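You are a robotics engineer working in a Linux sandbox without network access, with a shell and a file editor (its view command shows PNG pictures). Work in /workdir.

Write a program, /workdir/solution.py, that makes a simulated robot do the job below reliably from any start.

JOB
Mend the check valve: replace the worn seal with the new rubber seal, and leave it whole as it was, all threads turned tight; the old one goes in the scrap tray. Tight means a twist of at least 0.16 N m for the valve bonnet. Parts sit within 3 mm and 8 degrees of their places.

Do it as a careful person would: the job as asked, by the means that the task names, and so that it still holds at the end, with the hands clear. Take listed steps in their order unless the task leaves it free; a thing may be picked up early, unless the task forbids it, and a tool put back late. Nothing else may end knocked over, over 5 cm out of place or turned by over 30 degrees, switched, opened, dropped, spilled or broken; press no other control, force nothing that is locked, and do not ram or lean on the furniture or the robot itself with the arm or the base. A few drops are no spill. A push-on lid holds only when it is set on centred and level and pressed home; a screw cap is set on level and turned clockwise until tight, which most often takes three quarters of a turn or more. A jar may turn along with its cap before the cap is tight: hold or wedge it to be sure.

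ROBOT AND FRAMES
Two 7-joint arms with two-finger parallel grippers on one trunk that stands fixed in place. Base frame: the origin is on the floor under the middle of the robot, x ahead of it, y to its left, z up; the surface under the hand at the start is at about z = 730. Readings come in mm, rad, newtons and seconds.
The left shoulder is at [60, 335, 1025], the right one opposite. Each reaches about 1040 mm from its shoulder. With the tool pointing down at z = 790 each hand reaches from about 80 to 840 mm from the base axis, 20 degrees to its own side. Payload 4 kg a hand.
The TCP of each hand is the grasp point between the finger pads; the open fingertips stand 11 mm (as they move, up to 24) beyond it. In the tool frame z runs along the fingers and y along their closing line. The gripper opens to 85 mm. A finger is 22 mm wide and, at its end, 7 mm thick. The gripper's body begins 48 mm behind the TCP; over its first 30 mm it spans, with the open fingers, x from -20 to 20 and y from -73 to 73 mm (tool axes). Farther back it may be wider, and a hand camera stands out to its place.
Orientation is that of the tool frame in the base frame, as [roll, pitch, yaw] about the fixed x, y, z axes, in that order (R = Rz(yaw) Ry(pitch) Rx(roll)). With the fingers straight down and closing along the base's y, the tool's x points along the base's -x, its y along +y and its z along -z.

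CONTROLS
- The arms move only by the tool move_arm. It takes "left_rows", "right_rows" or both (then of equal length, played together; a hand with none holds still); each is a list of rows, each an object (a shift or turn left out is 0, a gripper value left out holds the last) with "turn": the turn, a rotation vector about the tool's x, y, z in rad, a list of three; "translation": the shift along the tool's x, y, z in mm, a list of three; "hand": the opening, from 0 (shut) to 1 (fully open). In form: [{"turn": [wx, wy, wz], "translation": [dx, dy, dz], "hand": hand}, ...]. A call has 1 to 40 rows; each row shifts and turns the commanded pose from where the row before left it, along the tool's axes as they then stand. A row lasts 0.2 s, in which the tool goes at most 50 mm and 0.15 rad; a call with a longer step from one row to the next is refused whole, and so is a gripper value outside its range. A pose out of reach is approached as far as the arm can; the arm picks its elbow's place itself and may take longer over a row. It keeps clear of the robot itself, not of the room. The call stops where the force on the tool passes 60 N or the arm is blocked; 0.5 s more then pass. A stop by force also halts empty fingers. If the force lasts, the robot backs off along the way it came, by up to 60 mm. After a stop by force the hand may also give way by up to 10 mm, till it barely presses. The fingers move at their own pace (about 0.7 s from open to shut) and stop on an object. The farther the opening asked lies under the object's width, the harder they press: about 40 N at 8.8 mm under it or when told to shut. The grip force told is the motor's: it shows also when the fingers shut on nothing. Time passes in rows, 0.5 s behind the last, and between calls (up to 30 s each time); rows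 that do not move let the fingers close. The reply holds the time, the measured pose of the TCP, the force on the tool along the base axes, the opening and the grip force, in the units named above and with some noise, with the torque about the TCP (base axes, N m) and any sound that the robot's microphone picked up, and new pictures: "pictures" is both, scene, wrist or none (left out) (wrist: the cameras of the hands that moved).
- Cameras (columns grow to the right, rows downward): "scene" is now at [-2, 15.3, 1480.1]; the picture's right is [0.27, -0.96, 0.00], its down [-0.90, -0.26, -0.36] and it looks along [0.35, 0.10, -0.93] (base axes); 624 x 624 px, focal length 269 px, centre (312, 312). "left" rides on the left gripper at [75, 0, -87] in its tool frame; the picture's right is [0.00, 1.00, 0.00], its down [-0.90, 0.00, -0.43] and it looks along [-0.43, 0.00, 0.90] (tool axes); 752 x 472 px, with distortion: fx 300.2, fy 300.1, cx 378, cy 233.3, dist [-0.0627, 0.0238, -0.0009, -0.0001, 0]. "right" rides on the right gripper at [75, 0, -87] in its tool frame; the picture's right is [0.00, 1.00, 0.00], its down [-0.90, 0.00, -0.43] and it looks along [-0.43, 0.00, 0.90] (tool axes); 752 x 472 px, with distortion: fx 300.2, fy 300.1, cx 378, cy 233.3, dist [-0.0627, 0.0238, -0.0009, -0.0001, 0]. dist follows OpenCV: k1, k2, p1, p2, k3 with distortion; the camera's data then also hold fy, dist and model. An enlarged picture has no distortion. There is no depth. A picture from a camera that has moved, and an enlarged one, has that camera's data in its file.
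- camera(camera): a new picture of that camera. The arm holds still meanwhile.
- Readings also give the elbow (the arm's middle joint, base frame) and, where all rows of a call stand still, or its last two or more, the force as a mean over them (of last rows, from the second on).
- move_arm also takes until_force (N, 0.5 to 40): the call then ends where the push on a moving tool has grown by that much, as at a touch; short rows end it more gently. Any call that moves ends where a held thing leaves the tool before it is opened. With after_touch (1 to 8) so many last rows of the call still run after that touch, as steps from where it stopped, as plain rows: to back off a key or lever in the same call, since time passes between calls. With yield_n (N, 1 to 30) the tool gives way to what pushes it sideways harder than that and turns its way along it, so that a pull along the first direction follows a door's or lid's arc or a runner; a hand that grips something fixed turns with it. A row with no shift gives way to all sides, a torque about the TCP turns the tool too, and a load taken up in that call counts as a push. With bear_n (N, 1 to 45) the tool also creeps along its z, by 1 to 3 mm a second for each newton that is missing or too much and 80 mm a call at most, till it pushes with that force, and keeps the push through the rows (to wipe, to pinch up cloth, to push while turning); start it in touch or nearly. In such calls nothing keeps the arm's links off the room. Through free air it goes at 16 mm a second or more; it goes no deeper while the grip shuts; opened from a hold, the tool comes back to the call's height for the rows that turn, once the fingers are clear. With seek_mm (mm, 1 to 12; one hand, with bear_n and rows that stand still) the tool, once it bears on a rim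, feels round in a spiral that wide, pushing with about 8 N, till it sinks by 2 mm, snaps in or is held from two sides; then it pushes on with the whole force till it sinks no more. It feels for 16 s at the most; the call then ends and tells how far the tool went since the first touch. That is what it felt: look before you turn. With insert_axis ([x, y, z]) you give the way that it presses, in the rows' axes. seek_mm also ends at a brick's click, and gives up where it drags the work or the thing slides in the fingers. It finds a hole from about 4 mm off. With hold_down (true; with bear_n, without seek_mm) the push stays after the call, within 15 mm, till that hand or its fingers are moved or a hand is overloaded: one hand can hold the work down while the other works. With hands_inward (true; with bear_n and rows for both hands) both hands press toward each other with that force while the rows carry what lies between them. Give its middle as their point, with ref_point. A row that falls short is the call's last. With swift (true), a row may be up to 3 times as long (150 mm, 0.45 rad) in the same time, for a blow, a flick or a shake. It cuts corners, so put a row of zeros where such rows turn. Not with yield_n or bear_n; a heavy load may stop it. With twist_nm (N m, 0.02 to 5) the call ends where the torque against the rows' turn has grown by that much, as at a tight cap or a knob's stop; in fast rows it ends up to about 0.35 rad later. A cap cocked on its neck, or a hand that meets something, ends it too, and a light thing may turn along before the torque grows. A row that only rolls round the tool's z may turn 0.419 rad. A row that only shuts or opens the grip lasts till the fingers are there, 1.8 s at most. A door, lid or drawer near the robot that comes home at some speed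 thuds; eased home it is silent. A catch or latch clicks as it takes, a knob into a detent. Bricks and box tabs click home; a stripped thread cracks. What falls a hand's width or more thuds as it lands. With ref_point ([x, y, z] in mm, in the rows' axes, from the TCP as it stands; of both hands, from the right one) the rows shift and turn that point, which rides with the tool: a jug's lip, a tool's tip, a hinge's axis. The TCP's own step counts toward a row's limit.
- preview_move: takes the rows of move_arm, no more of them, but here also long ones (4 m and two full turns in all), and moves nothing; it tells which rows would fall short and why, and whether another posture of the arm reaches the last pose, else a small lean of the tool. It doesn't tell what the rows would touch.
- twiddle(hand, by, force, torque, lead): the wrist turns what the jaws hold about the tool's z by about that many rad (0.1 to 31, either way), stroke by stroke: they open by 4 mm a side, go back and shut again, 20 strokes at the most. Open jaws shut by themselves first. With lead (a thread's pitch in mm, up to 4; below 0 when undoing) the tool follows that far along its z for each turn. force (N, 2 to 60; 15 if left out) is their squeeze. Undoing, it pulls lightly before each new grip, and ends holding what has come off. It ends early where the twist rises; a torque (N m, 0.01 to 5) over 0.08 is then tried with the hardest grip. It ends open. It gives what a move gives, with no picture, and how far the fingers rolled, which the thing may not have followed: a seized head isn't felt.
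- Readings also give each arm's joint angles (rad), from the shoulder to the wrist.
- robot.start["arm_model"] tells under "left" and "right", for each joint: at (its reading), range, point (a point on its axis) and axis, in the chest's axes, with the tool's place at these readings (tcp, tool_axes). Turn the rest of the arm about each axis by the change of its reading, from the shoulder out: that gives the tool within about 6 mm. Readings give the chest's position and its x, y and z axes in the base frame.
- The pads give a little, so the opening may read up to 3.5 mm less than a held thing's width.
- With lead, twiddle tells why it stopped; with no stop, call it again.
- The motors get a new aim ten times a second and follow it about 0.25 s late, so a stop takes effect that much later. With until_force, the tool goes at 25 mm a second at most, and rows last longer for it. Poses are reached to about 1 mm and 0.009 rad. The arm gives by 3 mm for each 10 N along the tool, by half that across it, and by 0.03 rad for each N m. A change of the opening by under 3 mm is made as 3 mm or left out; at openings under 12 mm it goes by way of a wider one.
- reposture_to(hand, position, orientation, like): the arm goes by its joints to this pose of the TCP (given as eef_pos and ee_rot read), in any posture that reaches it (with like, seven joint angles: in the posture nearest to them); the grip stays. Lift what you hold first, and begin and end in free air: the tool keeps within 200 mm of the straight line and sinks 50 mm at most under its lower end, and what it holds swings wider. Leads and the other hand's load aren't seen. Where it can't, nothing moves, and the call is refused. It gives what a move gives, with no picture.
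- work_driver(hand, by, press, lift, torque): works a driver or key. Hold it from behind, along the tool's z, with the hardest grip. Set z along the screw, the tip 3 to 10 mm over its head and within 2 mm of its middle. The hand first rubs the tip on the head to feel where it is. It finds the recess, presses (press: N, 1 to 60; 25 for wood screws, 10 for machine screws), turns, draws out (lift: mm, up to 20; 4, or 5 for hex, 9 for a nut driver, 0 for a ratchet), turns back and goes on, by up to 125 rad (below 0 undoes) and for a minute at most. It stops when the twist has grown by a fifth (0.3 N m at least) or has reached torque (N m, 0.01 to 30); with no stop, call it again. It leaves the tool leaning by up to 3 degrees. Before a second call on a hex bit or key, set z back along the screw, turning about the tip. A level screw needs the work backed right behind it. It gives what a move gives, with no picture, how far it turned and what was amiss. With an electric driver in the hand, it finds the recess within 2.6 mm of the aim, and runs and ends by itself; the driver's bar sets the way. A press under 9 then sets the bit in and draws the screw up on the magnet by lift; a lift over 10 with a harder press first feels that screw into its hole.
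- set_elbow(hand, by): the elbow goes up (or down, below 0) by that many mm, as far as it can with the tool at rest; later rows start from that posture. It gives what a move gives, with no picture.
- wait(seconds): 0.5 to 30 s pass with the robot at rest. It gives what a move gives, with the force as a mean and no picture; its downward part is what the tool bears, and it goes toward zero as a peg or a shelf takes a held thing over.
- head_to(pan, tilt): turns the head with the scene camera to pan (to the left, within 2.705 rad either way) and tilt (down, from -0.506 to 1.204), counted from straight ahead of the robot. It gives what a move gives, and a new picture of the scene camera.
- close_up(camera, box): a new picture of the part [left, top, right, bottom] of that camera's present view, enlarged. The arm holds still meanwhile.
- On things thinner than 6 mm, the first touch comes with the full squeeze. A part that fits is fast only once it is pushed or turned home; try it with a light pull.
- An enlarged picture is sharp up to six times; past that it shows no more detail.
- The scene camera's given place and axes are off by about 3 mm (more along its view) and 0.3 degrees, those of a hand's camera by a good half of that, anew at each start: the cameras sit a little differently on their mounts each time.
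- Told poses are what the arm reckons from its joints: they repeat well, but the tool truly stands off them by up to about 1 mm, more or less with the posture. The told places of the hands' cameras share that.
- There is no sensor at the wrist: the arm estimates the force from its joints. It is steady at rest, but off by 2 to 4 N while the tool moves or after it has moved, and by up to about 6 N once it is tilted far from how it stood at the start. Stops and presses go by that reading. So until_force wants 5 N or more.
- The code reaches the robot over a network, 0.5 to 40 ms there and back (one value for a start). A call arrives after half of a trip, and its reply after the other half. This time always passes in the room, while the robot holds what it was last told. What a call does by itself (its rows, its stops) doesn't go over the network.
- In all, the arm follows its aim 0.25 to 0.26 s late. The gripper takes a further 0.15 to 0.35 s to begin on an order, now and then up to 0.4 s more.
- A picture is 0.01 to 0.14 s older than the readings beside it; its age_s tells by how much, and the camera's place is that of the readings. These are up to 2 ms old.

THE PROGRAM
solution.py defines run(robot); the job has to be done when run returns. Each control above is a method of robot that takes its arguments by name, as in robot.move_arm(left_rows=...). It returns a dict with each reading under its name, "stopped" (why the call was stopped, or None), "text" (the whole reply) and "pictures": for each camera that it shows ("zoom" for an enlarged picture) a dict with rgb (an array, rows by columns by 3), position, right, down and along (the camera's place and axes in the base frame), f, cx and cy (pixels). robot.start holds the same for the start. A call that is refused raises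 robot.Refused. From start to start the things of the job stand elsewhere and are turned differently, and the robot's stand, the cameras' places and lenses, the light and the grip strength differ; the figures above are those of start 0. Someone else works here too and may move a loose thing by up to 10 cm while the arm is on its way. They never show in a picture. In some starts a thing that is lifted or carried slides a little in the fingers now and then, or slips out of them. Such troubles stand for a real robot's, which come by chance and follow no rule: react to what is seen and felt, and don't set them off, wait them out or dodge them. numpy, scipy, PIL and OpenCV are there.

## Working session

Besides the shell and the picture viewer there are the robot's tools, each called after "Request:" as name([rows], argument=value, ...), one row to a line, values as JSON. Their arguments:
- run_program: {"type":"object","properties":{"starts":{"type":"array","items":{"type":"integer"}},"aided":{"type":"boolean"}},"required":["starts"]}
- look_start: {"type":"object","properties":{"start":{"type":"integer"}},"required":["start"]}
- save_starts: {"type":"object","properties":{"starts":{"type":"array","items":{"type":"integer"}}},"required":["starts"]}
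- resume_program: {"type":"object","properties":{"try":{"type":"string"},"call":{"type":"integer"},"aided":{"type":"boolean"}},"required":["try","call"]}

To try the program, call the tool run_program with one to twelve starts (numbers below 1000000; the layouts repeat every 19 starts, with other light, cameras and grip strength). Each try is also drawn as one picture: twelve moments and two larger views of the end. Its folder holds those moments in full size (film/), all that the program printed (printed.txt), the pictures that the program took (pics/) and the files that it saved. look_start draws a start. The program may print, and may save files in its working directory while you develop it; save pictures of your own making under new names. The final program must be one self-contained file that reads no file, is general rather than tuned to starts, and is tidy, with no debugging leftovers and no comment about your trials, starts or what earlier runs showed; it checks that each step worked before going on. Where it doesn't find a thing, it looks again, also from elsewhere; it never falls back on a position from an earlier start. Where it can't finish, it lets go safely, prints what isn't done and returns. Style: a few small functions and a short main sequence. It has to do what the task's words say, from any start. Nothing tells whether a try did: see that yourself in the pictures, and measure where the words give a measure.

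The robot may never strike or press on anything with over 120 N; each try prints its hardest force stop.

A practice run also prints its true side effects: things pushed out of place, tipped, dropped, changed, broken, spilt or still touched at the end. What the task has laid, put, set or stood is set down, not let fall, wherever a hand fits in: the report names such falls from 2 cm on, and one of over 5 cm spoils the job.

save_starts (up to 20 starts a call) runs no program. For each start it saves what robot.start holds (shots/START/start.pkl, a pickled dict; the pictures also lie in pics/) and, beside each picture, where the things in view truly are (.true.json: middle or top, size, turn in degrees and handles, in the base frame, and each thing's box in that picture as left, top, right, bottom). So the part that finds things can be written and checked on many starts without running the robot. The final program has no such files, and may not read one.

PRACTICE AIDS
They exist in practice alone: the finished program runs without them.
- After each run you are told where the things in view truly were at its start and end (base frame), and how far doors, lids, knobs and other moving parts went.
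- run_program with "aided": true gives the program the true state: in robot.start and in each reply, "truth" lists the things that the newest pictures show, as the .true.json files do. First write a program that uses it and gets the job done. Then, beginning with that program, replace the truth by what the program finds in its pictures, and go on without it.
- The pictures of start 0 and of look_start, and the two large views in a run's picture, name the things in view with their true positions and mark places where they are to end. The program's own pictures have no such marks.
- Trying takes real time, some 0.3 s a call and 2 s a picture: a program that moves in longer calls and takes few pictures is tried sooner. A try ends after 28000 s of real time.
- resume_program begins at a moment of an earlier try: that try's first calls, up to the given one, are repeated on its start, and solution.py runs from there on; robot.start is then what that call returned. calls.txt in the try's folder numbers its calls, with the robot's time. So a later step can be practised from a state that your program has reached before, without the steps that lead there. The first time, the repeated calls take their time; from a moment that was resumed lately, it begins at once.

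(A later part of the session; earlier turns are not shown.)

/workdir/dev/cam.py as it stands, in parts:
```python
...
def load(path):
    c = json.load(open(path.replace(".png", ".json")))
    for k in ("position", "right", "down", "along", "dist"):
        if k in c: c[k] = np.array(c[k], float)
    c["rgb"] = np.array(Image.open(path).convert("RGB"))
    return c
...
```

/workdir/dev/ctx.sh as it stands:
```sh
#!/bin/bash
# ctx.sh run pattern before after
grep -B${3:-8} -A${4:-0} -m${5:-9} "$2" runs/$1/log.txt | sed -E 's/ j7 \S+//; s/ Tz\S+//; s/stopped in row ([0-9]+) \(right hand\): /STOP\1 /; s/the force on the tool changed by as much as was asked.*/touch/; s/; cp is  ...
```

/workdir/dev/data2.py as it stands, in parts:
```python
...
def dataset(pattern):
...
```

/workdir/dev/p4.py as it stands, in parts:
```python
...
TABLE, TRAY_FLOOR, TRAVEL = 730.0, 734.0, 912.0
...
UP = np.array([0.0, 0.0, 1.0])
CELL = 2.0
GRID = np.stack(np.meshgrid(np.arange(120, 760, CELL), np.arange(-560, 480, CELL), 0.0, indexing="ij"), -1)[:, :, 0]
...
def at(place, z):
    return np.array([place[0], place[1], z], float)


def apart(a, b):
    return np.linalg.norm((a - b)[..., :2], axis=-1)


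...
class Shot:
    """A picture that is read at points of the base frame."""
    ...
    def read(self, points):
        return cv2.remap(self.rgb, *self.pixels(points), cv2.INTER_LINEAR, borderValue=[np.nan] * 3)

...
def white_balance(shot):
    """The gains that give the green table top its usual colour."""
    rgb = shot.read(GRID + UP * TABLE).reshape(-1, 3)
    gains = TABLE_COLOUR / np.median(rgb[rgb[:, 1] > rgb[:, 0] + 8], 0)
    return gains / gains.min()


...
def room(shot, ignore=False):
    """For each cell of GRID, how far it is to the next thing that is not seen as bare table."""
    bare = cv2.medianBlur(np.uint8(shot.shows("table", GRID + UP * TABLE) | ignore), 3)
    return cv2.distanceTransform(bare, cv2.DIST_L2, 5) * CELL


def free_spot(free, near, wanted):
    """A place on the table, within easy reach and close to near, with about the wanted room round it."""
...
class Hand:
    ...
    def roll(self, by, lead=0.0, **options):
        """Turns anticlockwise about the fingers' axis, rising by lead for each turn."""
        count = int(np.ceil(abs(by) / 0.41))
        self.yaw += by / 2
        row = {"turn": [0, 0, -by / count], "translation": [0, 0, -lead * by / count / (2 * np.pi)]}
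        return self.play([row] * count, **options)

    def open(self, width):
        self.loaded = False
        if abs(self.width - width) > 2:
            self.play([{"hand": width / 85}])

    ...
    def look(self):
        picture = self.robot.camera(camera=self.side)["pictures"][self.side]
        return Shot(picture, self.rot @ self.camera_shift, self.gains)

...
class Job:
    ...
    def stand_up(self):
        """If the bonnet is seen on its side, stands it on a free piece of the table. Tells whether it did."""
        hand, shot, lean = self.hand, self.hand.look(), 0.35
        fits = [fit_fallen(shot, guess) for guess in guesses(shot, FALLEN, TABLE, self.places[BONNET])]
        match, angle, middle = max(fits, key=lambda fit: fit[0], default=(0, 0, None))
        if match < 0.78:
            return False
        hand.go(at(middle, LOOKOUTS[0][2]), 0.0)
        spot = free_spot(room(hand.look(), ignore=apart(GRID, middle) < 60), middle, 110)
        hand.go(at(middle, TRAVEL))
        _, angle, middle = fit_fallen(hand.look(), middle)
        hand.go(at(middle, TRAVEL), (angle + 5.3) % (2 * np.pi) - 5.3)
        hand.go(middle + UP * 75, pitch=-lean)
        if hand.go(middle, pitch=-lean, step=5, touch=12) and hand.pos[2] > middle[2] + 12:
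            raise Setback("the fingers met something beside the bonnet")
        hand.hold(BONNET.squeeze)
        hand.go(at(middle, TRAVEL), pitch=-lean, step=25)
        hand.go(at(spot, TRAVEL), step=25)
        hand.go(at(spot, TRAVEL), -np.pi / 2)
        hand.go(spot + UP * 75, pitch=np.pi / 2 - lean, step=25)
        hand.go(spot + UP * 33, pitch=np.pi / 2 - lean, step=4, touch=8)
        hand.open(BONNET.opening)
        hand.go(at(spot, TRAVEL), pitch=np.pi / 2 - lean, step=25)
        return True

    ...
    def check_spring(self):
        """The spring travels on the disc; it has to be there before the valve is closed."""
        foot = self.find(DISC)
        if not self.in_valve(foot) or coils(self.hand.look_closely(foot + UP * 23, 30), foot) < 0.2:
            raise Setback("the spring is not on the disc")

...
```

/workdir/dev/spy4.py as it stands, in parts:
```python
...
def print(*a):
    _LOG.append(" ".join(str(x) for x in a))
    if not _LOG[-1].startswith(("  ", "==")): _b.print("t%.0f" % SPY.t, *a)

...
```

Request:
run_program(starts=[0,1,2,3,4,6,7,8,9,11,13,15], aided=true)

```text
start 0: the program ran to its end; ended at 217 s after 158 calls; force stops 0; side effects: none; picture: runs/029_start0/film.png
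truly, at the start (base frame, mm): rubber seal middle [379.0, -45.0, 734.0], turned 57.0 degrees; valve spring middle [410.0, 50.0, 830.0], turned -90.0 degrees; valve bonnet middle [410.0, 50.0, 827.0], turned -90.0 degrees; scrap top [400.0, 250.0, 734.0], turned -90.0 degrees; check valve leaflet middle [597.0, 119.0, 863.0], turned -86.0 degrees; scrap tray middle [400.0, 250.0, 744.0], turned -90.0 degrees; press lid middle [544.0, -266.0, 759.0], turned 4.0 degrees
truly, at the end (base frame, mm): rubber seal middle [379.0, -45.0, 734.0], turned 57.0 degrees; valve disc middle [410.0, 50.0, 816.0], turned -90.0 degrees; valve spring middle [293.0, 184.0, 744.0], turned -101.0 degrees; valve bonnet middle [410.0, 50.0, 833.0], turned 132.0 degrees; scrap top [400.0, 250.0, 734.0], turned -90.0 degrees; check valve leaflet middle [597.0, 119.0, 863.0], turned -86.0 degrees; press lid middle [544.0, -266.0, 759.0], turned 4.0 degrees
t103 test: the spring is not on the disc
t108 test: the bonnet has moved
t155 test: laid down
t190 Setback: the bonnet had fallen over

start 1: the program ran to its end; ended at 217 s after 151 calls; force stops 0; side effects: none; picture: runs/029_start1/film.png
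truly, at the start (base frame, mm): rubber seal middle [345.0, -73.0, 734.0], turned -133.0 degrees; valve spring middle [460.0, -50.0, 830.0], turned -90.0 degrees; valve bonnet middle [460.0, -50.0, 827.0], turned -90.0 degrees; scrap top [450.0, 150.0, 734.0], turned -90.0 degrees; scrap tray middle [450.0, 150.0, 744.0], turned -90.0 degrees; check valve leaflet middle [623.0, -16.0, 863.0], turned -91.0 degrees
truly, at the end (base frame, mm): rubber seal middle [345.0, -73.0, 734.0], turned -133.0 degrees; valve disc middle [460.0, -50.0, 816.0], turned -90.0 degrees; valve spring middle [341.0, 150.0, 744.0], turned -90.0 degrees; valve bonnet middle [460.0, -50.0, 833.0], turned 124.0 degrees; scrap top [450.0, 150.0, 734.0], turned -90.0 degrees; check valve leaflet middle [623.0, -16.0, 863.0], turned -91.0 degrees; scrap tray middle [450.0, 150.0, 744.0], turned -90.0 degrees
t106 test: the spring is not on the disc
t152 test: laid down
t189 Setback: the bonnet had fallen over

start 2: the program ran to its end; ended at 209 s after 150 calls; force stops 0; side effects: none; picture: runs/029_start2/film.png
truly, at the start (base frame, mm): rubber seal middle [412.0, -141.0, 734.0], turned -168.0 degrees; valve spring middle [410.0, 0.0, 830.0], turned -90.0 degrees; valve bonnet middle [410.0, 0.0, 827.0], turned -90.0 degrees; scrap top [400.0, 200.0, 734.0], turned -90.0 degrees; scrap tray middle [400.0, 200.0, 744.0], turned -90.0 degrees; check valve leaflet middle [632.0, 82.0, 863.0], turned -89.0 degrees
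truly, at the end (base frame, mm): rubber seal middle [412.0, -141.0, 734.0], turned -168.0 degrees; valve disc middle [410.0, 1.0, 816.0], turned -90.0 degrees; valve spring middle [296.0, 126.0, 744.0], turned -90.0 degrees; valve bonnet middle [410.0, 0.0, 833.0], turned 127.0 degrees; scrap top [400.0, 200.0, 734.0], turned -90.0 degrees; check valve leaflet middle [632.0, 82.0, 863.0], turned -89.0 degrees; scrap tray middle [400.0, 200.0, 744.0], turned -90.0 degrees
t100 test: the spring is not on the disc
t147 test: laid down
t183 Setback: the bonnet had fallen over

start 3: the program ran to its end; ended at 228 s after 161 calls; force stops 0; side effects: none; picture: runs/029_start3/film.png
truly, at the start (base frame, mm): rubber seal middle [501.0, -218.0, 734.0], turned 13.0 degrees; valve spring middle [510.0, 0.0, 830.0], turned -90.0 degrees; valve bonnet middle [510.0, 0.0, 827.0], turned -90.0 degrees; scrap top [500.0, 200.0, 734.0], turned -90.0 degrees; scrap tray middle [500.0, 200.0, 744.0], turned -90.0 degrees; press lid middle [644.0, -316.0, 759.0], turned 4.0 degrees; check valve leaflet middle [715.0, 53.0, 863.0], turned -94.0 degrees
truly, at the end (base frame, mm): rubber seal middle [501.0, -218.0, 734.0], turned 13.0 degrees; valve disc middle [510.0, 0.0, 816.0], turned -90.0 degrees; valve spring middle [396.0, 125.0, 744.0], turned -90.0 degrees; valve bonnet middle [510.0, 0.0, 833.0], turned 123.0 degrees; scrap top [500.0, 200.0, 734.0], turned -90.0 degrees; check valve leaflet middle [715.0, 53.0, 863.0], turned -94.0 degrees; scrap tray middle [500.0, 200.0, 744.0], turned -90.0 degrees
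t104 test: the spring is not on the disc
t118 test: the fingers are empty
t164 test: laid down
t201 Setback: the bonnet had fallen over

start 4: the program ran to its end; ended at 208 s after 149 calls; force stops 0; side effects: none; picture: runs/029_start4/film.png
truly, at the start (base frame, mm): rubber seal middle [485.0, -124.0, 734.0], turned 96.0 degrees; valve spring middle [410.0, 0.0, 830.0], turned -90.0 degrees; valve bonnet middle [410.0, 0.0, 827.0], turned -90.0 degrees; scrap top [400.0, 200.0, 734.0], turned -90.0 degrees; check valve leaflet middle [650.0, 45.0, 863.0], turned -90.0 degrees; press lid middle [544.0, -316.0, 759.0], turned 4.0 degrees; scrap tray middle [400.0, 200.0, 744.0], turned -90.0 degrees
truly, at the end (base frame, mm): rubber seal middle [485.0, -124.0, 734.0], turned 96.0 degrees; valve disc middle [410.0, 0.0, 816.0], turned -90.0 degrees; valve spring middle [289.0, 148.0, 744.0], turned -90.0 degrees; valve bonnet middle [410.0, 0.0, 833.0], turned 124.0 degrees; scrap top [400.0, 200.0, 734.0], turned -90.0 degrees; check valve leaflet middle [650.0, 45.0, 863.0], turned -90.0 degrees; scrap tray middle [400.0, 200.0, 744.0], turned -90.0 degrees
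t101 test: the spring is not on the disc
t146 test: laid down
t181 Setback: the bonnet had fallen over

start 6: the program ran to its end; ended at 204 s after 148 calls; force stops 0; side effects: none; picture: runs/029_start6/film.png
truly, at the start (base frame, mm): rubber seal middle [508.0, 123.0, 734.0], turned 52.0 degrees; valve bonnet middle [560.0, 50.0, 827.0], turned -90.0 degrees; scrap top [550.0, 250.0, 734.0], turned -90.0 degrees; scrap tray middle [550.0, 250.0, 744.0], turned -90.0 degrees
truly, at the end (base frame, mm): rubber seal middle [508.0, 123.0, 734.0], turned 52.0 degrees; valve disc middle [560.0, 50.0, 816.0], turned -90.0 degrees; valve spring middle [445.0, 176.0, 744.0], turned -90.0 degrees; valve bonnet middle [560.0, 50.0, 833.0], turned 22.0 degrees; scrap top [550.0, 250.0, 734.0], turned -90.0 degrees; check valve leaflet middle [772.0, 70.0, 863.0], turned -86.0 degrees
t102 test: the spring is not on the disc
t146 test: laid down
t173 Setback: the fingers are empty

start 7: the program ran to its end; ended at 226 s after 148 calls; force stops 0; side effects: none; picture: runs/029_start7/film.png
truly, at the start (base frame, mm): rubber seal middle [389.0, -348.0, 734.0], turned -2.0 degrees; valve spring middle [410.0, -100.0, 830.0], turned -90.0 degrees; valve bonnet middle [410.0, -100.0, 827.0], turned -90.0 degrees; scrap top [400.0, 100.0, 734.0], turned -90.0 degrees; check valve leaflet middle [635.0, -47.0, 863.0], turned -87.0 degrees; scrap tray middle [400.0, 100.0, 744.0], turned -90.0 degrees; press lid middle [544.0, -416.0, 759.0], turned 4.0 degrees; hinge pin middle [510.0, -565.0, 737.0], turned 103.0 degrees; hinge pin middle [510.0, -620.0, 737.0], turned 103.0 degrees
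truly, at the end (base frame, mm): rubber seal middle [389.0, -348.0, 734.0], turned -2.0 degrees; valve disc middle [410.0, -99.0, 816.0], turned -90.0 degrees; valve spring middle [294.0, 31.0, 744.0], turned -90.0 degrees; valve bonnet middle [410.0, -100.0, 833.0], turned 121.0 degrees; scrap top [400.0, 100.0, 734.0], turned -90.0 degrees; check valve leaflet middle [635.0, -47.0, 863.0], turned -87.0 degrees; scrap tray middle [400.0, 100.0, 744.0], turned -90.0 degrees
t117 test: the spring is not on the disc
t162 test: laid down
t199 Setback: the bonnet had fallen over

start 8: the program ran to its end; ended at 210 s after 150 calls; force stops 0; side effects: none; picture: runs/029_start8/film.png
truly, at the start (base frame, mm): rubber seal middle [349.0, -222.0, 734.0], turned -135.0 degrees; valve spring middle [410.0, 50.0, 830.0], turned -90.0 degrees; valve bonnet middle [410.0, 50.0, 827.0], turned -90.0 degrees; scrap top [400.0, 250.0, 734.0], turned -90.0 degrees; check valve leaflet middle [585.0, 80.0, 863.0], turned -86.0 degrees; scrap tray middle [400.0, 250.0, 744.0], turned -90.0 degrees; press lid middle [544.0, -266.0, 759.0], turned 4.0 degrees; hinge pin middle [510.0, -415.0, 737.0], turned 104.0 degrees
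truly, at the end (base frame, mm): rubber seal middle [349.0, -222.0, 734.0], turned -135.0 degrees; valve disc middle [410.0, 50.0, 816.0], turned -90.0 degrees; valve spring middle [344.0, 132.0, 744.0], turned -90.0 degrees; valve bonnet middle [410.0, 50.0, 833.0], turned 122.0 degrees; scrap top [400.0, 250.0, 734.0], turned -90.0 degrees; check valve leaflet middle [585.0, 80.0, 863.0], turned -86.0 degrees; press lid middle [544.0, -266.0, 759.0], turned 4.0 degrees
t102 test: the spring is not on the disc
t146 test: laid down
t183 Setback: the bonnet had fallen over

start 9: the program ran to its end; ended at 214 s after 148 calls; force stops 0; side effects: none; picture: runs/029_start9/film.png
truly, at the start (base frame, mm): rubber seal middle [428.0, 92.0, 734.0], turned 108.0 degrees; valve spring middle [410.0, 0.0, 830.0], turned -90.0 degrees; valve bonnet middle [410.0, 0.0, 827.0], turned -90.0 degrees; scrap top [400.0, 200.0, 734.0], turned -90.0 degrees; check valve leaflet middle [609.0, 31.0, 863.0], turned -86.0 degrees; scrap tray middle [400.0, 200.0, 744.0], turned -90.0 degrees; press lid middle [544.0, -316.0, 759.0], turned 4.0 degrees
truly, at the end (base frame, mm): rubber seal middle [428.0, 92.0, 734.0], turned 108.0 degrees; valve disc middle [410.0, 0.0, 816.0], turned -90.0 degrees; valve spring middle [293.0, 129.0, 744.0], turned -90.0 degrees; valve bonnet middle [410.0, 0.0, 833.0], turned 122.0 degrees; scrap top [400.0, 200.0, 734.0], turned -90.0 degrees; check valve leaflet middle [609.0, 31.0, 863.0], turned -86.0 degrees; scrap tray middle [400.0, 200.0, 744.0], turned -90.0 degrees
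t106 test: the spring is not on the disc
t152 test: laid down
t186 Setback: the bonnet had fallen over

start 11: the program ran to its end; ended at 208 s after 148 calls; force stops 0; side effects: none; picture: runs/029_start11/film.png
truly, at the start (base frame, mm): rubber seal middle [497.0, -85.0, 734.0], turned -58.0 degrees; valve spring middle [460.0, 50.0, 830.0], turned -90.0 degrees; valve bonnet middle [460.0, 50.0, 827.0], turned -90.0 degrees; scrap top [450.0, 250.0, 734.0], turned -90.0 degrees; scrap tray middle [450.0, 250.0, 744.0], turned -90.0 degrees; check valve leaflet middle [679.0, 115.0, 863.0], turned -83.0 degrees; press lid middle [594.0, -266.0, 759.0], turned 4.0 degrees
truly, at the end (base frame, mm): rubber seal middle [497.0, -85.0, 734.0], turned -58.0 degrees; valve disc middle [460.0, 50.0, 816.0], turned -90.0 degrees; valve spring middle [396.0, 131.0, 744.0], turned -90.0 degrees; valve bonnet middle [460.0, 50.0, 833.0], turned 124.0 degrees; scrap top [450.0, 250.0, 734.0], turned -90.0 degrees; check valve leaflet middle [679.0, 115.0, 863.0], turned -83.0 degrees; press lid middle [594.0, -266.0, 759.0], turned 4.0 degrees
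t100 test: the spring is not on the disc
t146 test: laid down
t180 Setback: the bonnet had fallen over

start 13: the program ran to its end; ended at 210 s after 148 calls; force stops 0; side effects: none; picture: runs/029_start13/film.png
truly, at the start (base frame, mm): rubber seal middle [449.0, -56.0, 734.0], turned -129.0 degrees; valve spring middle [510.0, 0.0, 830.0], turned -90.0 degrees; valve bonnet middle [510.0, 0.0, 827.0], turned -90.0 degrees; scrap top [500.0, 200.0, 734.0], turned -90.0 degrees; scrap tray middle [500.0, 200.0, 744.0], turned -90.0 degrees; check valve leaflet middle [680.0, 39.0, 863.0], turned -87.0 degrees; press lid middle [644.0, -316.0, 759.0], turned 4.0 degrees
truly, at the end (base frame, mm): rubber seal middle [449.0, -56.0, 734.0], turned -129.0 degrees; valve disc middle [510.0, 0.0, 816.0], turned -90.0 degrees; valve spring middle [393.0, 134.0, 744.0], turned -90.0 degrees; valve bonnet middle [510.0, 0.0, 833.0], turned 124.0 degrees; scrap top [500.0, 200.0, 734.0], turned -90.0 degrees; check valve leaflet middle [680.0, 39.0, 863.0], turned -87.0 degrees; scrap tray middle [500.0, 200.0, 744.0], turned -90.0 degrees
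t103 test: the spring is not on the disc
t148 test: laid down
t183 Setback: the bonnet had fallen over

start 15: the program ran to its end; ended at 221 s after 150 calls; force stops 0; side effects: none; picture: runs/029_start15/film.png
truly, at the start (base frame, mm): rubber seal middle [440.0, -114.0, 734.0], turned 116.0 degrees; valve spring middle [510.0, 50.0, 830.0], turned -90.0 degrees; valve bonnet middle [510.0, 50.0, 827.0], turned -90.0 degrees; scrap top [500.0, 250.0, 734.0], turned -90.0 degrees; scrap tray middle [500.0, 250.0, 744.0], turned -90.0 degrees; check valve leaflet middle [691.0, 69.0, 863.0], turned -86.0 degrees
truly, at the end (base frame, mm): rubber seal middle [440.0, -114.0, 734.0], turned 116.0 degrees; valve disc middle [510.0, 51.0, 816.0], turned -90.0 degrees; valve spring middle [443.0, 130.0, 744.0], turned -90.0 degrees; valve bonnet middle [510.0, 50.0, 833.0], turned 130.0 degrees; scrap top [500.0, 250.0, 734.0], turned -90.0 degrees; check valve leaflet middle [691.0, 69.0, 863.0], turned -86.0 degrees
t104 test: the spring is not on the disc
t153 test: laid down
t192 Setback: the bonnet had fallen over
```

```bash
cd /workdir && for r in runs/029_*; do echo "$r: coils $(grep '> coils' $r/log.txt | awk '{print $3}' | tr '\n' ' ') | fallen $(sed -n '/laid down/,$p' $r/log.txt | grep '> fallen' | sed -E 's/.*\] ([0-9.]+) ([0-9.]+) \[.*/\1@\2/' | tr '\n' ' ')"; done; sed -n '/laid down/,$p' runs/029_start6/log.txt | sed -E 's/ j7 \S+//; s/ Tz\S+//; s/stopped in row ([0-9]+) \(right hand\): /STOP\1 /; s/the force on the tool changed by as much as was asked.*/touch/; s/; cp is now the measured one//' | cut -c1-200 | head -70; dev/ctx.sh 029_start0 "has moved" 14 0
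```

```text
runs/029_start0: coils 0.62 0.05  | fallen 0.94@4.35 0.70@4.35 0.58@5.70 0.49@3.20 0.95@4.35 
runs/029_start1: coils 0.60 0.06  | fallen 0.95@2.75 0.52@1.75 0.44@0.10 0.43@3.10 0.94@2.75 
runs/029_start11: coils 0.62 0.04  | fallen 0.95@0.60 0.73@3.75 0.61@4.00 0.76@0.60 0.96@0.60 
runs/029_start13: coils 0.58 0.04  | fallen 0.94@5.70 0.56@4.75 0.65@2.60 0.86@5.75 0.94@5.70 
runs/029_start15: coils 0.57 0.05  | fallen 0.95@5.50 0.55@1.60 0.29@4.65 0.66@2.45 0.94@5.50 
runs/029_start2: coils 0.58 0.03  | fallen 0.93@5.70 0.59@4.70 0.29@1.65 0.82@5.70 0.94@5.70 
runs/029_start3: coils 0.53 0.06  | fallen 0.95@2.40 0.85@2.40 0.75@2.40 0.94@2.40 
runs/029_start4: coils 0.62 0.04  | fallen 0.94@3.45 0.63@3.45 0.70@3.45 0.12@5.70 0.94@3.45 
runs/029_start6: coils 0.53 0.03  | fallen 0.94@1.75 0.29@1.65 0.65@1.75 0.62@4.85 0.94@1.75 
runs/029_start7: coils 0.56 0.05  | fallen 0.93@2.15 0.82@2.15 0.70@2.15 0.14@5.80 0.94@2.15 
runs/029_start8: coils 0.65 0.04  | fallen 0.94@2.10 0.28@4.65 0.76@2.10 0.64@2.10 0.94@2.10 
runs/029_start9: coils 0.56 0.08  | fallen 0.94@2.90 0.63@2.90 0.28@4.65 0.69@2.90 0.93@2.90 
test: laid down
== move bonnet fit
  [102] mv  t147.9 p[449.4, -134.6, 911.4] yaw0.01 F[-0.6, 2.2, -1.0] w85.1/0.0 
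  [103] mv  t148.6 p[458.1, -137.8, 911.4] yaw0.00 F[-1.3, 0.9, -1.4] w85.1/0.0 
  [104] close_up  
      > fit bonnet guess [458.0 -138.0 730.0] -> [449.7 -132.0 730.6] q0.11 col0.67
  [105] camera  
  [106] close_up  
      > fit bonnet guess [437.0 -121.6 730.0] -> [432.9 -123.1 738.1] q0.29 col1.00
  [107] close_up  
      > fit bonnet guess [516.5 125.1 730.0] -> [518.5 110.5 727.5] q0.13 col1.00
  [108] close_up  
      > fit bonnet guess [442.7 -156.3 730.0] -> [445.9 -155.0 722.9] q0.18 col0.70
  [109] close_up  
      > fit bonnet guess [530.7 18.8 730.0] -> [533.3 18.4 731.2] q0.31 col0.71
  [110] camera  
      > fallen [ 452. -134.  730.] 0.94 1.75 [ 451. -134.  759.]
      > fallen [ 345. -160.  730.] 0.29 1.65 [ 337. -185.  759.]
      > fallen [ 462. -168.  730.] 0.65 1.75 [ 453. -142.  759.]
      > fallen [452. -98. 730.] 0.62 4.85 [ 449. -123.  759.]
  [111] mv  t155.4 p[451.1, -133.2, 1079.9] yaw0.00 F[-0.3, 0.8, -2.1] w85.1/0.0 
  [112] camera  
  [113] mv  t157.2 p[450.8, -134.0, 910.9] yaw0.00 F[0.4, 1.1, -0.3] w85.1/0.2 
  [114] camera  
      > fallen [ 451. -134.  759.] 0.94 1.75 [ 451. -134.  759.]
  [115] mv  t161.2 p[451.4, -133.7, 912.0] yaw2.09 F[0.1, 1.2, -1.0] w85.1/0.0 
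  [116] mv  t162.3 p[451.5, -133.9, 912.4] yaw1.75 F[-1.3, 0.8, 0.6] w85.1/0.0 
  [117] mv  t163.4 p[451.1, -133.7, 834.1] yaw1.75 F[-1.4, 0.7, -0.5] w85.1/0.0 q[ 0.96  0.91  1.23  1.94 -1.22  1.36 -0.6 ] rot[-3.14, 0.347, -1.389] 
  [118] mv {'until_force': 12} t167.1 p[451.3, -133.9, 758.7] yaw1.75 F[0.7, 0.0, -2.4] w85.1/0.1 q[ 0.9   1.05  1.1   1.98 -1.38  1.28 -0.47] rot[3.142, 0.349, -1.389] 
  [119] mv  t168.4 p[451.6, -133.9, 759.1] yaw1.75 F[-0.5, 1.0, -1.7] w57.8/26.8 q[ 0.9   1.05  1.1   1.98 -1.38  1.28 -0.47] rot[3.142, 0.349, -1.389] 
        ~ valve bonnet [451.0, -134.0, 759.0] yaw 10.0 tilt 90 [718.0, 800.0] rel [-0.6 -0.1 -0.1]
  [120] mv  t170.5 p[451.2, -133.4, 911.7] yaw1.75 F[-0.1, 1.3, -2.8] w45.2/0.1 q[ 1.02  0.78  1.33  1.86 -1.07  1.45 -0.74] rot[3.142, 0.349, -1.388] STOP7 the held thing left the tool
        ~ valve bonnet [413.0, -21.0, 780.0] yaw -6.0 tilt 17 [731.0, 828.0] 
  [121] mv  t171.6 p[451.2, -133.3, 911.7] yaw1.75 F[-0.1, 1.3, -2.7] w45.2/0.1 q[ 1.02  0.78  1.33  1.86 -1.07  1.45 -0.74] rot[3.142, 0.349, -1.389] 
        ~ valve bonnet [420.0, -40.0, 770.0] yaw 22.0 tilt 0 [730.0, 811.0] 
  [122] mv  t172.7 p[451.2, -133.8, 911.7] yaw1.75 F[-0.4, -0.9, -1.3] w45.2/0.1 
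Setback: the fingers are empty
  [123] mv  t174.0 p[451.2, -133.3, 911.5] yaw1.75 F[-0.6, 0.9, -1.2] w85.1/0.1 
  [124] mv  t177.6 p[451.9, -133.2, 912.0] yaw-0.34 F[-0.3, -0.1, -0.2] w85.1/0.1 
  [125] mv  t178.7 p[450.8, -133.1, 911.4] yaw0.01 F[-0.2, 1.1, -1.2] w85.1/0.0 
  [126] close_up  
      > fit bonnet guess [451.2 -133.3 730.0] -> [449.8 -134.0 730.0] q0.00 col0.00
  [127] camera  
  [128] close_up  
      > fit bonnet guess [416.1 -46.1 730.0] -> [418.7 -40.5 729.7] q0.86 col1.00
  [129] mv  t181.0 p[418.5, -39.8, 911.8] yaw0.00 F[-1.1, 2.0, -3.2] w85.1/0.0 
  [130] camera  
  [131] mv  t181.7 p[418.5, -39.9, 911.8] yaw0.00 F[0.0, 2.1, -2.2] w85.1/0.0 
  [132] mv  t182.6 p[418.5, -40.4, 849.5] yaw0.00 F[0.1, 1.3, -1.7] w85.1/0.1 
  [133] close_up  
      > fit bonnet guess [418.7 -40.5 729.7] -> [419.3 -40.5 729.8] q0.93 col1.00
  [134] mv  t183.5 p[419.8, -40.6, 850.0] yaw0.00 F[0.1, 0.9, -1.2] w85.1/0.0 
  [135] mv {'until_force': 12} t187.0 p[419.4, -40.9, 774.2] yaw0.00 F[0.9, -0.9, -1.2] w85.1/0.2 
  [136] mv  t188.3 p[419.4, -40.7, 774.5] yaw0.00 F[0.6, -0.2, -0.7] w58.5/27.4 
        ~ valve bonnet [420.0, -41.0, 770.0] yaw 22.0 tilt 0 [730.0, 811.0] rel [ 0.6 -0.3 -4.5]
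  [137] mv  t190.2 p[419.5, -40.5, 919.2] yaw0.00 F[1.2, 2.1, -5.4] w58.5/27.4 
        ~ valve bonnet [420.0, -41.0, 915.0] yaw 22.0 tilt 0 [875.0, 956.0] rel [ 0.5 -0.5 -4.2]
  [138] mv  t192.2 p[559.5, 50.4, 918.3] yaw0.00 F[-1.5, -0.4, -3.7] w58.5/26.5 
        ~ valve bonnet [560.0, 50.0, 914.0] yaw 22.0 tilt 0 [874.0, 955.0] rel [ 0.5 -0.4 -4.3]
  [139] mv {'until_force': 10} t192.9 p[559.8, 49.8, 914.2] yaw0.00 F[-1.6, -0.8, -4.0] w58.5/26.5 
        ~ valve bonnet [561.0, 50.0, 910.0] yaw 22.0 tilt 0 [869.0, 950.0] rel [ 1.2  0.2 -4.2]
  [140] close_up  
      > fit bonnet guess [559.8 49.8 869.2] -> [560.2 49.8 869.4] q0.72 col0.62
  [141] mv  t193.8 p[558.9, 50.1, 914.2] yaw0.00 F[-0.5, -0.9, -4.1] w58.5/26.7 
        ~ valve bonnet [560.0, 50.0, 910.0] yaw 22.0 tilt 0 [869.0, 950.0] rel [ 1.1 -0.1 -4.2]
  [142] mv {'until_force': 10} t198.5 p[559.3, 50.7, 837.8] yaw0.00 F[0.5, 0.9, 4.5] w58.5/27.0 
        ~ valve bonnet [560.0, 50.0, 833.0] yaw 22.0 tilt 0 [793.0, 874.0] rel [ 0.7 -0.7 -4.8]
  [143] mv  t200.2 p[559.4, 50.7, 837.9] yaw0.00 F[0.1, 2.8, -1.7] w85.1/0.1 
  [144] mv  t201.1 p[559.4, 51.1, 913.1] yaw0.00 F[0.2, 1.3, -1.3] w85.1/0.0 
  [145] close_up  
  [68] close_up  
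      > coils 0.05
test: the spring is not on the disc
  [69] mv  t104.0 p[410.0, 49.6, 911.4] yaw0.00 F[1.2, 0.1, 0.6] w85.1/0.0 
  [70] mv  t105.3 p[288.2, 80.6, 911.1] yaw0.00 F[0.6, 0.4, 1.0] w85.1/0.1 
  [71] close_up  
      > fit bonnet guess [288.3 80.5 729.8] -> [288.4 80.3 729.6] q0.97 col1.00
  [72] mv  t106.2 p[288.7, 80.6, 910.9] yaw0.00 F[0.6, 0.4, 0.9] w85.1/0.0 
  [73] camera  
  [74] mv  t107.0 p[288.8, 80.7, 911.9] yaw0.00 F[0.3, -0.1, 1.2] w85.1/0.0 
  [75] mv  t107.9 p[287.3, 80.6, 849.3] yaw0.00 F[1.0, -0.1, 1.5] w85.1/0.1 
        ~ valve bonnet [267.0, 27.0, 770.0] yaw 27.0 tilt 0 [730.0, 811.0] 
  [76] close_up  
      > fit bonnet guess [288.4 80.3 729.6] -> [294.8 76.2 730.5] q0.07 col0.00
test: the bonnet has moved
```

```bash
cd /workdir/dev && cat > ev5.py <<'E'
import sys; sys.path.insert(0,'/workdir/dev')
from p4 import *
from data2 import dataset
from cam import load
D=dataset('/workdir/runs/029*')
tiles=[]
for d in D:
    if d['kind']=='camera' and d['stage'].startswith('move bonnet fit') and d['tcp'][2]>1070:
        c=load(d['file']); s=Shot(c,np.zeros(3),np.ones(3)); s=Shot(c,np.zeros(3),white_balance(s))
        m=at(d['tcp'],759)
        free=room(s,ignore=apart(GRID,m)<60)
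        a=free_spot(free,m,110); f2=np.minimum(free,np.roll(free,60,1)); b=free_spot(f2,m,90)
        g=lambda f,p: f[tuple(np.round((p-GRID[0,0])[:2]/CELL).astype(int))]
        print(d['run'],m[:2],a[:2],round(g(free,a)),round(g(f2,a)),'|',b[:2],round(g(free,b)),round(g(f2,b)))
        im=np.nan_to_num(s.read(GRID+UP*TABLE)).astype(np.uint8).copy()
        for p,col in ((a,(255,0,0)),(b,(0,0,255))):
            i,j=np.round((p-GRID[0,0])[:2]/CELL).astype(int); cv2.circle(im,(int(j),int(i)),15,col,1); cv2.line(im,(int(j),int(i)),(int(j)-100,int(i)),col,1)
        tiles.append(im[::-1,::-1])
im=np.vstack([np.hstack(tiles[i:i+3]) for i in range(0,12,3)])
cv2.imwrite('/tmp/spots.png',im[...,::-1])
E
python3 ev5.py
```

```text
029_start0 [ 309.5 -166.3] [ 322. -172.] 110 110 | [ 310. -166.] 99 98
029_start1 [335.8  33.4] [344.  34.] 83 0 | [ 406. -172.] 91 91
029_start11 [ 358.  -146.9] [ 370. -176.] 110 110 | [ 360. -158.] 90 90
029_start13 [379.8  35.1] [392.  44.] 84 37 | [378.   4.] 70 69
029_start15 [388.8  14.1] [398. -10.] 86 25 | [388.  88.] 78 76
029_start2 [289.   35.5] [292.  36.] 84 82 | [292.  36.] 84 82
029_start3 [ 411.3 -132.9] [ 414. -138.] 98 74 | [ 402. -152.] 90 90
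029_start4 [ 313.6 -119.3] [ 320. -124.] 110 110 | [ 314. -120.] 105 105
029_start6 [ 451.1 -133.2] [ 468. -134.] 110 110 | [ 452. -134.] 94 94
029_start7 [ 315.4 -227.9] [ 322. -228.] 110 46 | [ 298. -170.] 88 88
029_start8 [299.9 -75.3] [316. -74.] 110 17 | [292.  -6.] 85 85
029_start9 [ 308.6 -133. ] [ 318. -134.] 110 110 | [ 308. -134.] 100 100
```

View /tmp/spots.png

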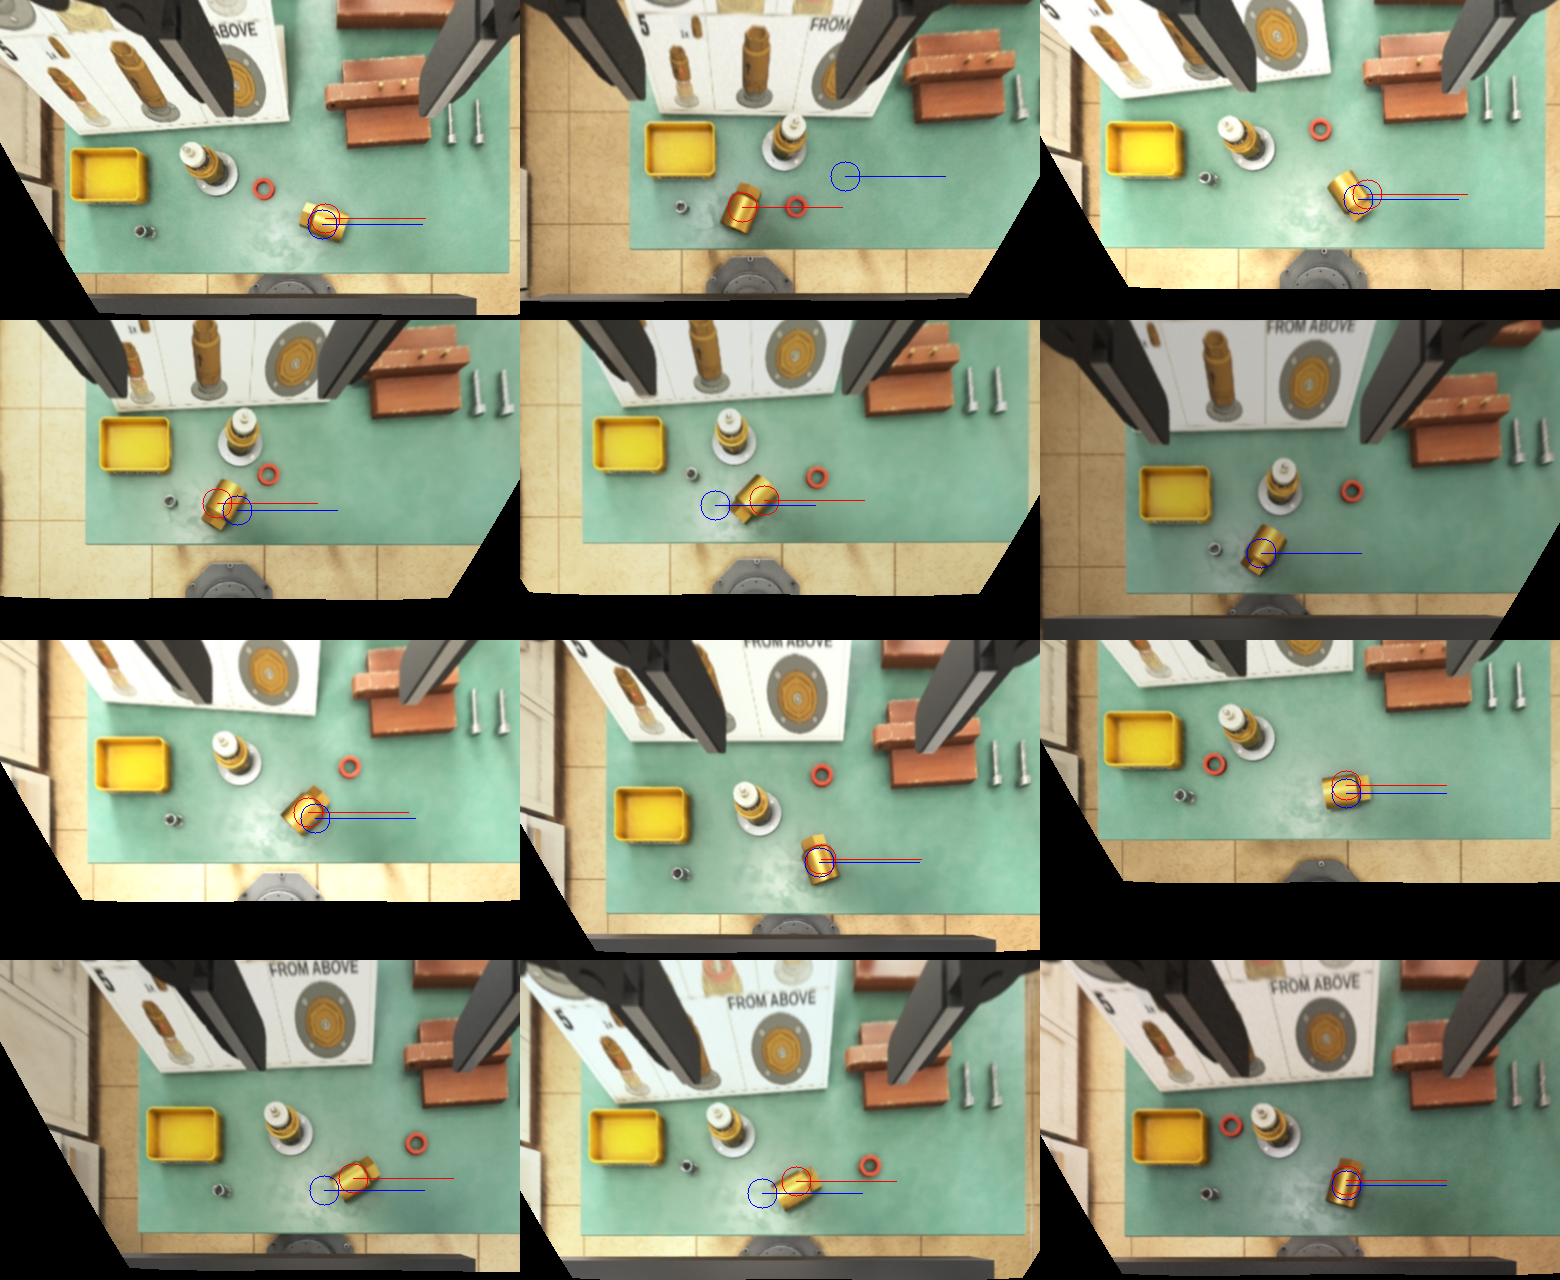

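```bash
cd /workdir && python3 - <<'E'
s=open('dev/p4.py').read()
s=s.replace("""        spot = free_spot(room(hand.look(), ignore=apart(GRID, middle) < 60), middle, 110)
""","""        free = room(hand.look(), ignore=apart(GRID, middle) < 60)
        spot = free_spot(np.minimum(free, np.roll(free, 60, axis=1)), middle, 90)  # the wrist comes down to its right
""")
s=s.replace("foot) < 0.2:","foot) < 0.15:")
open('dev/p4.py','w').write(s)
E
cat dev/p4.py dev/spy4.py > solution.py
```

```text
(no output)
```

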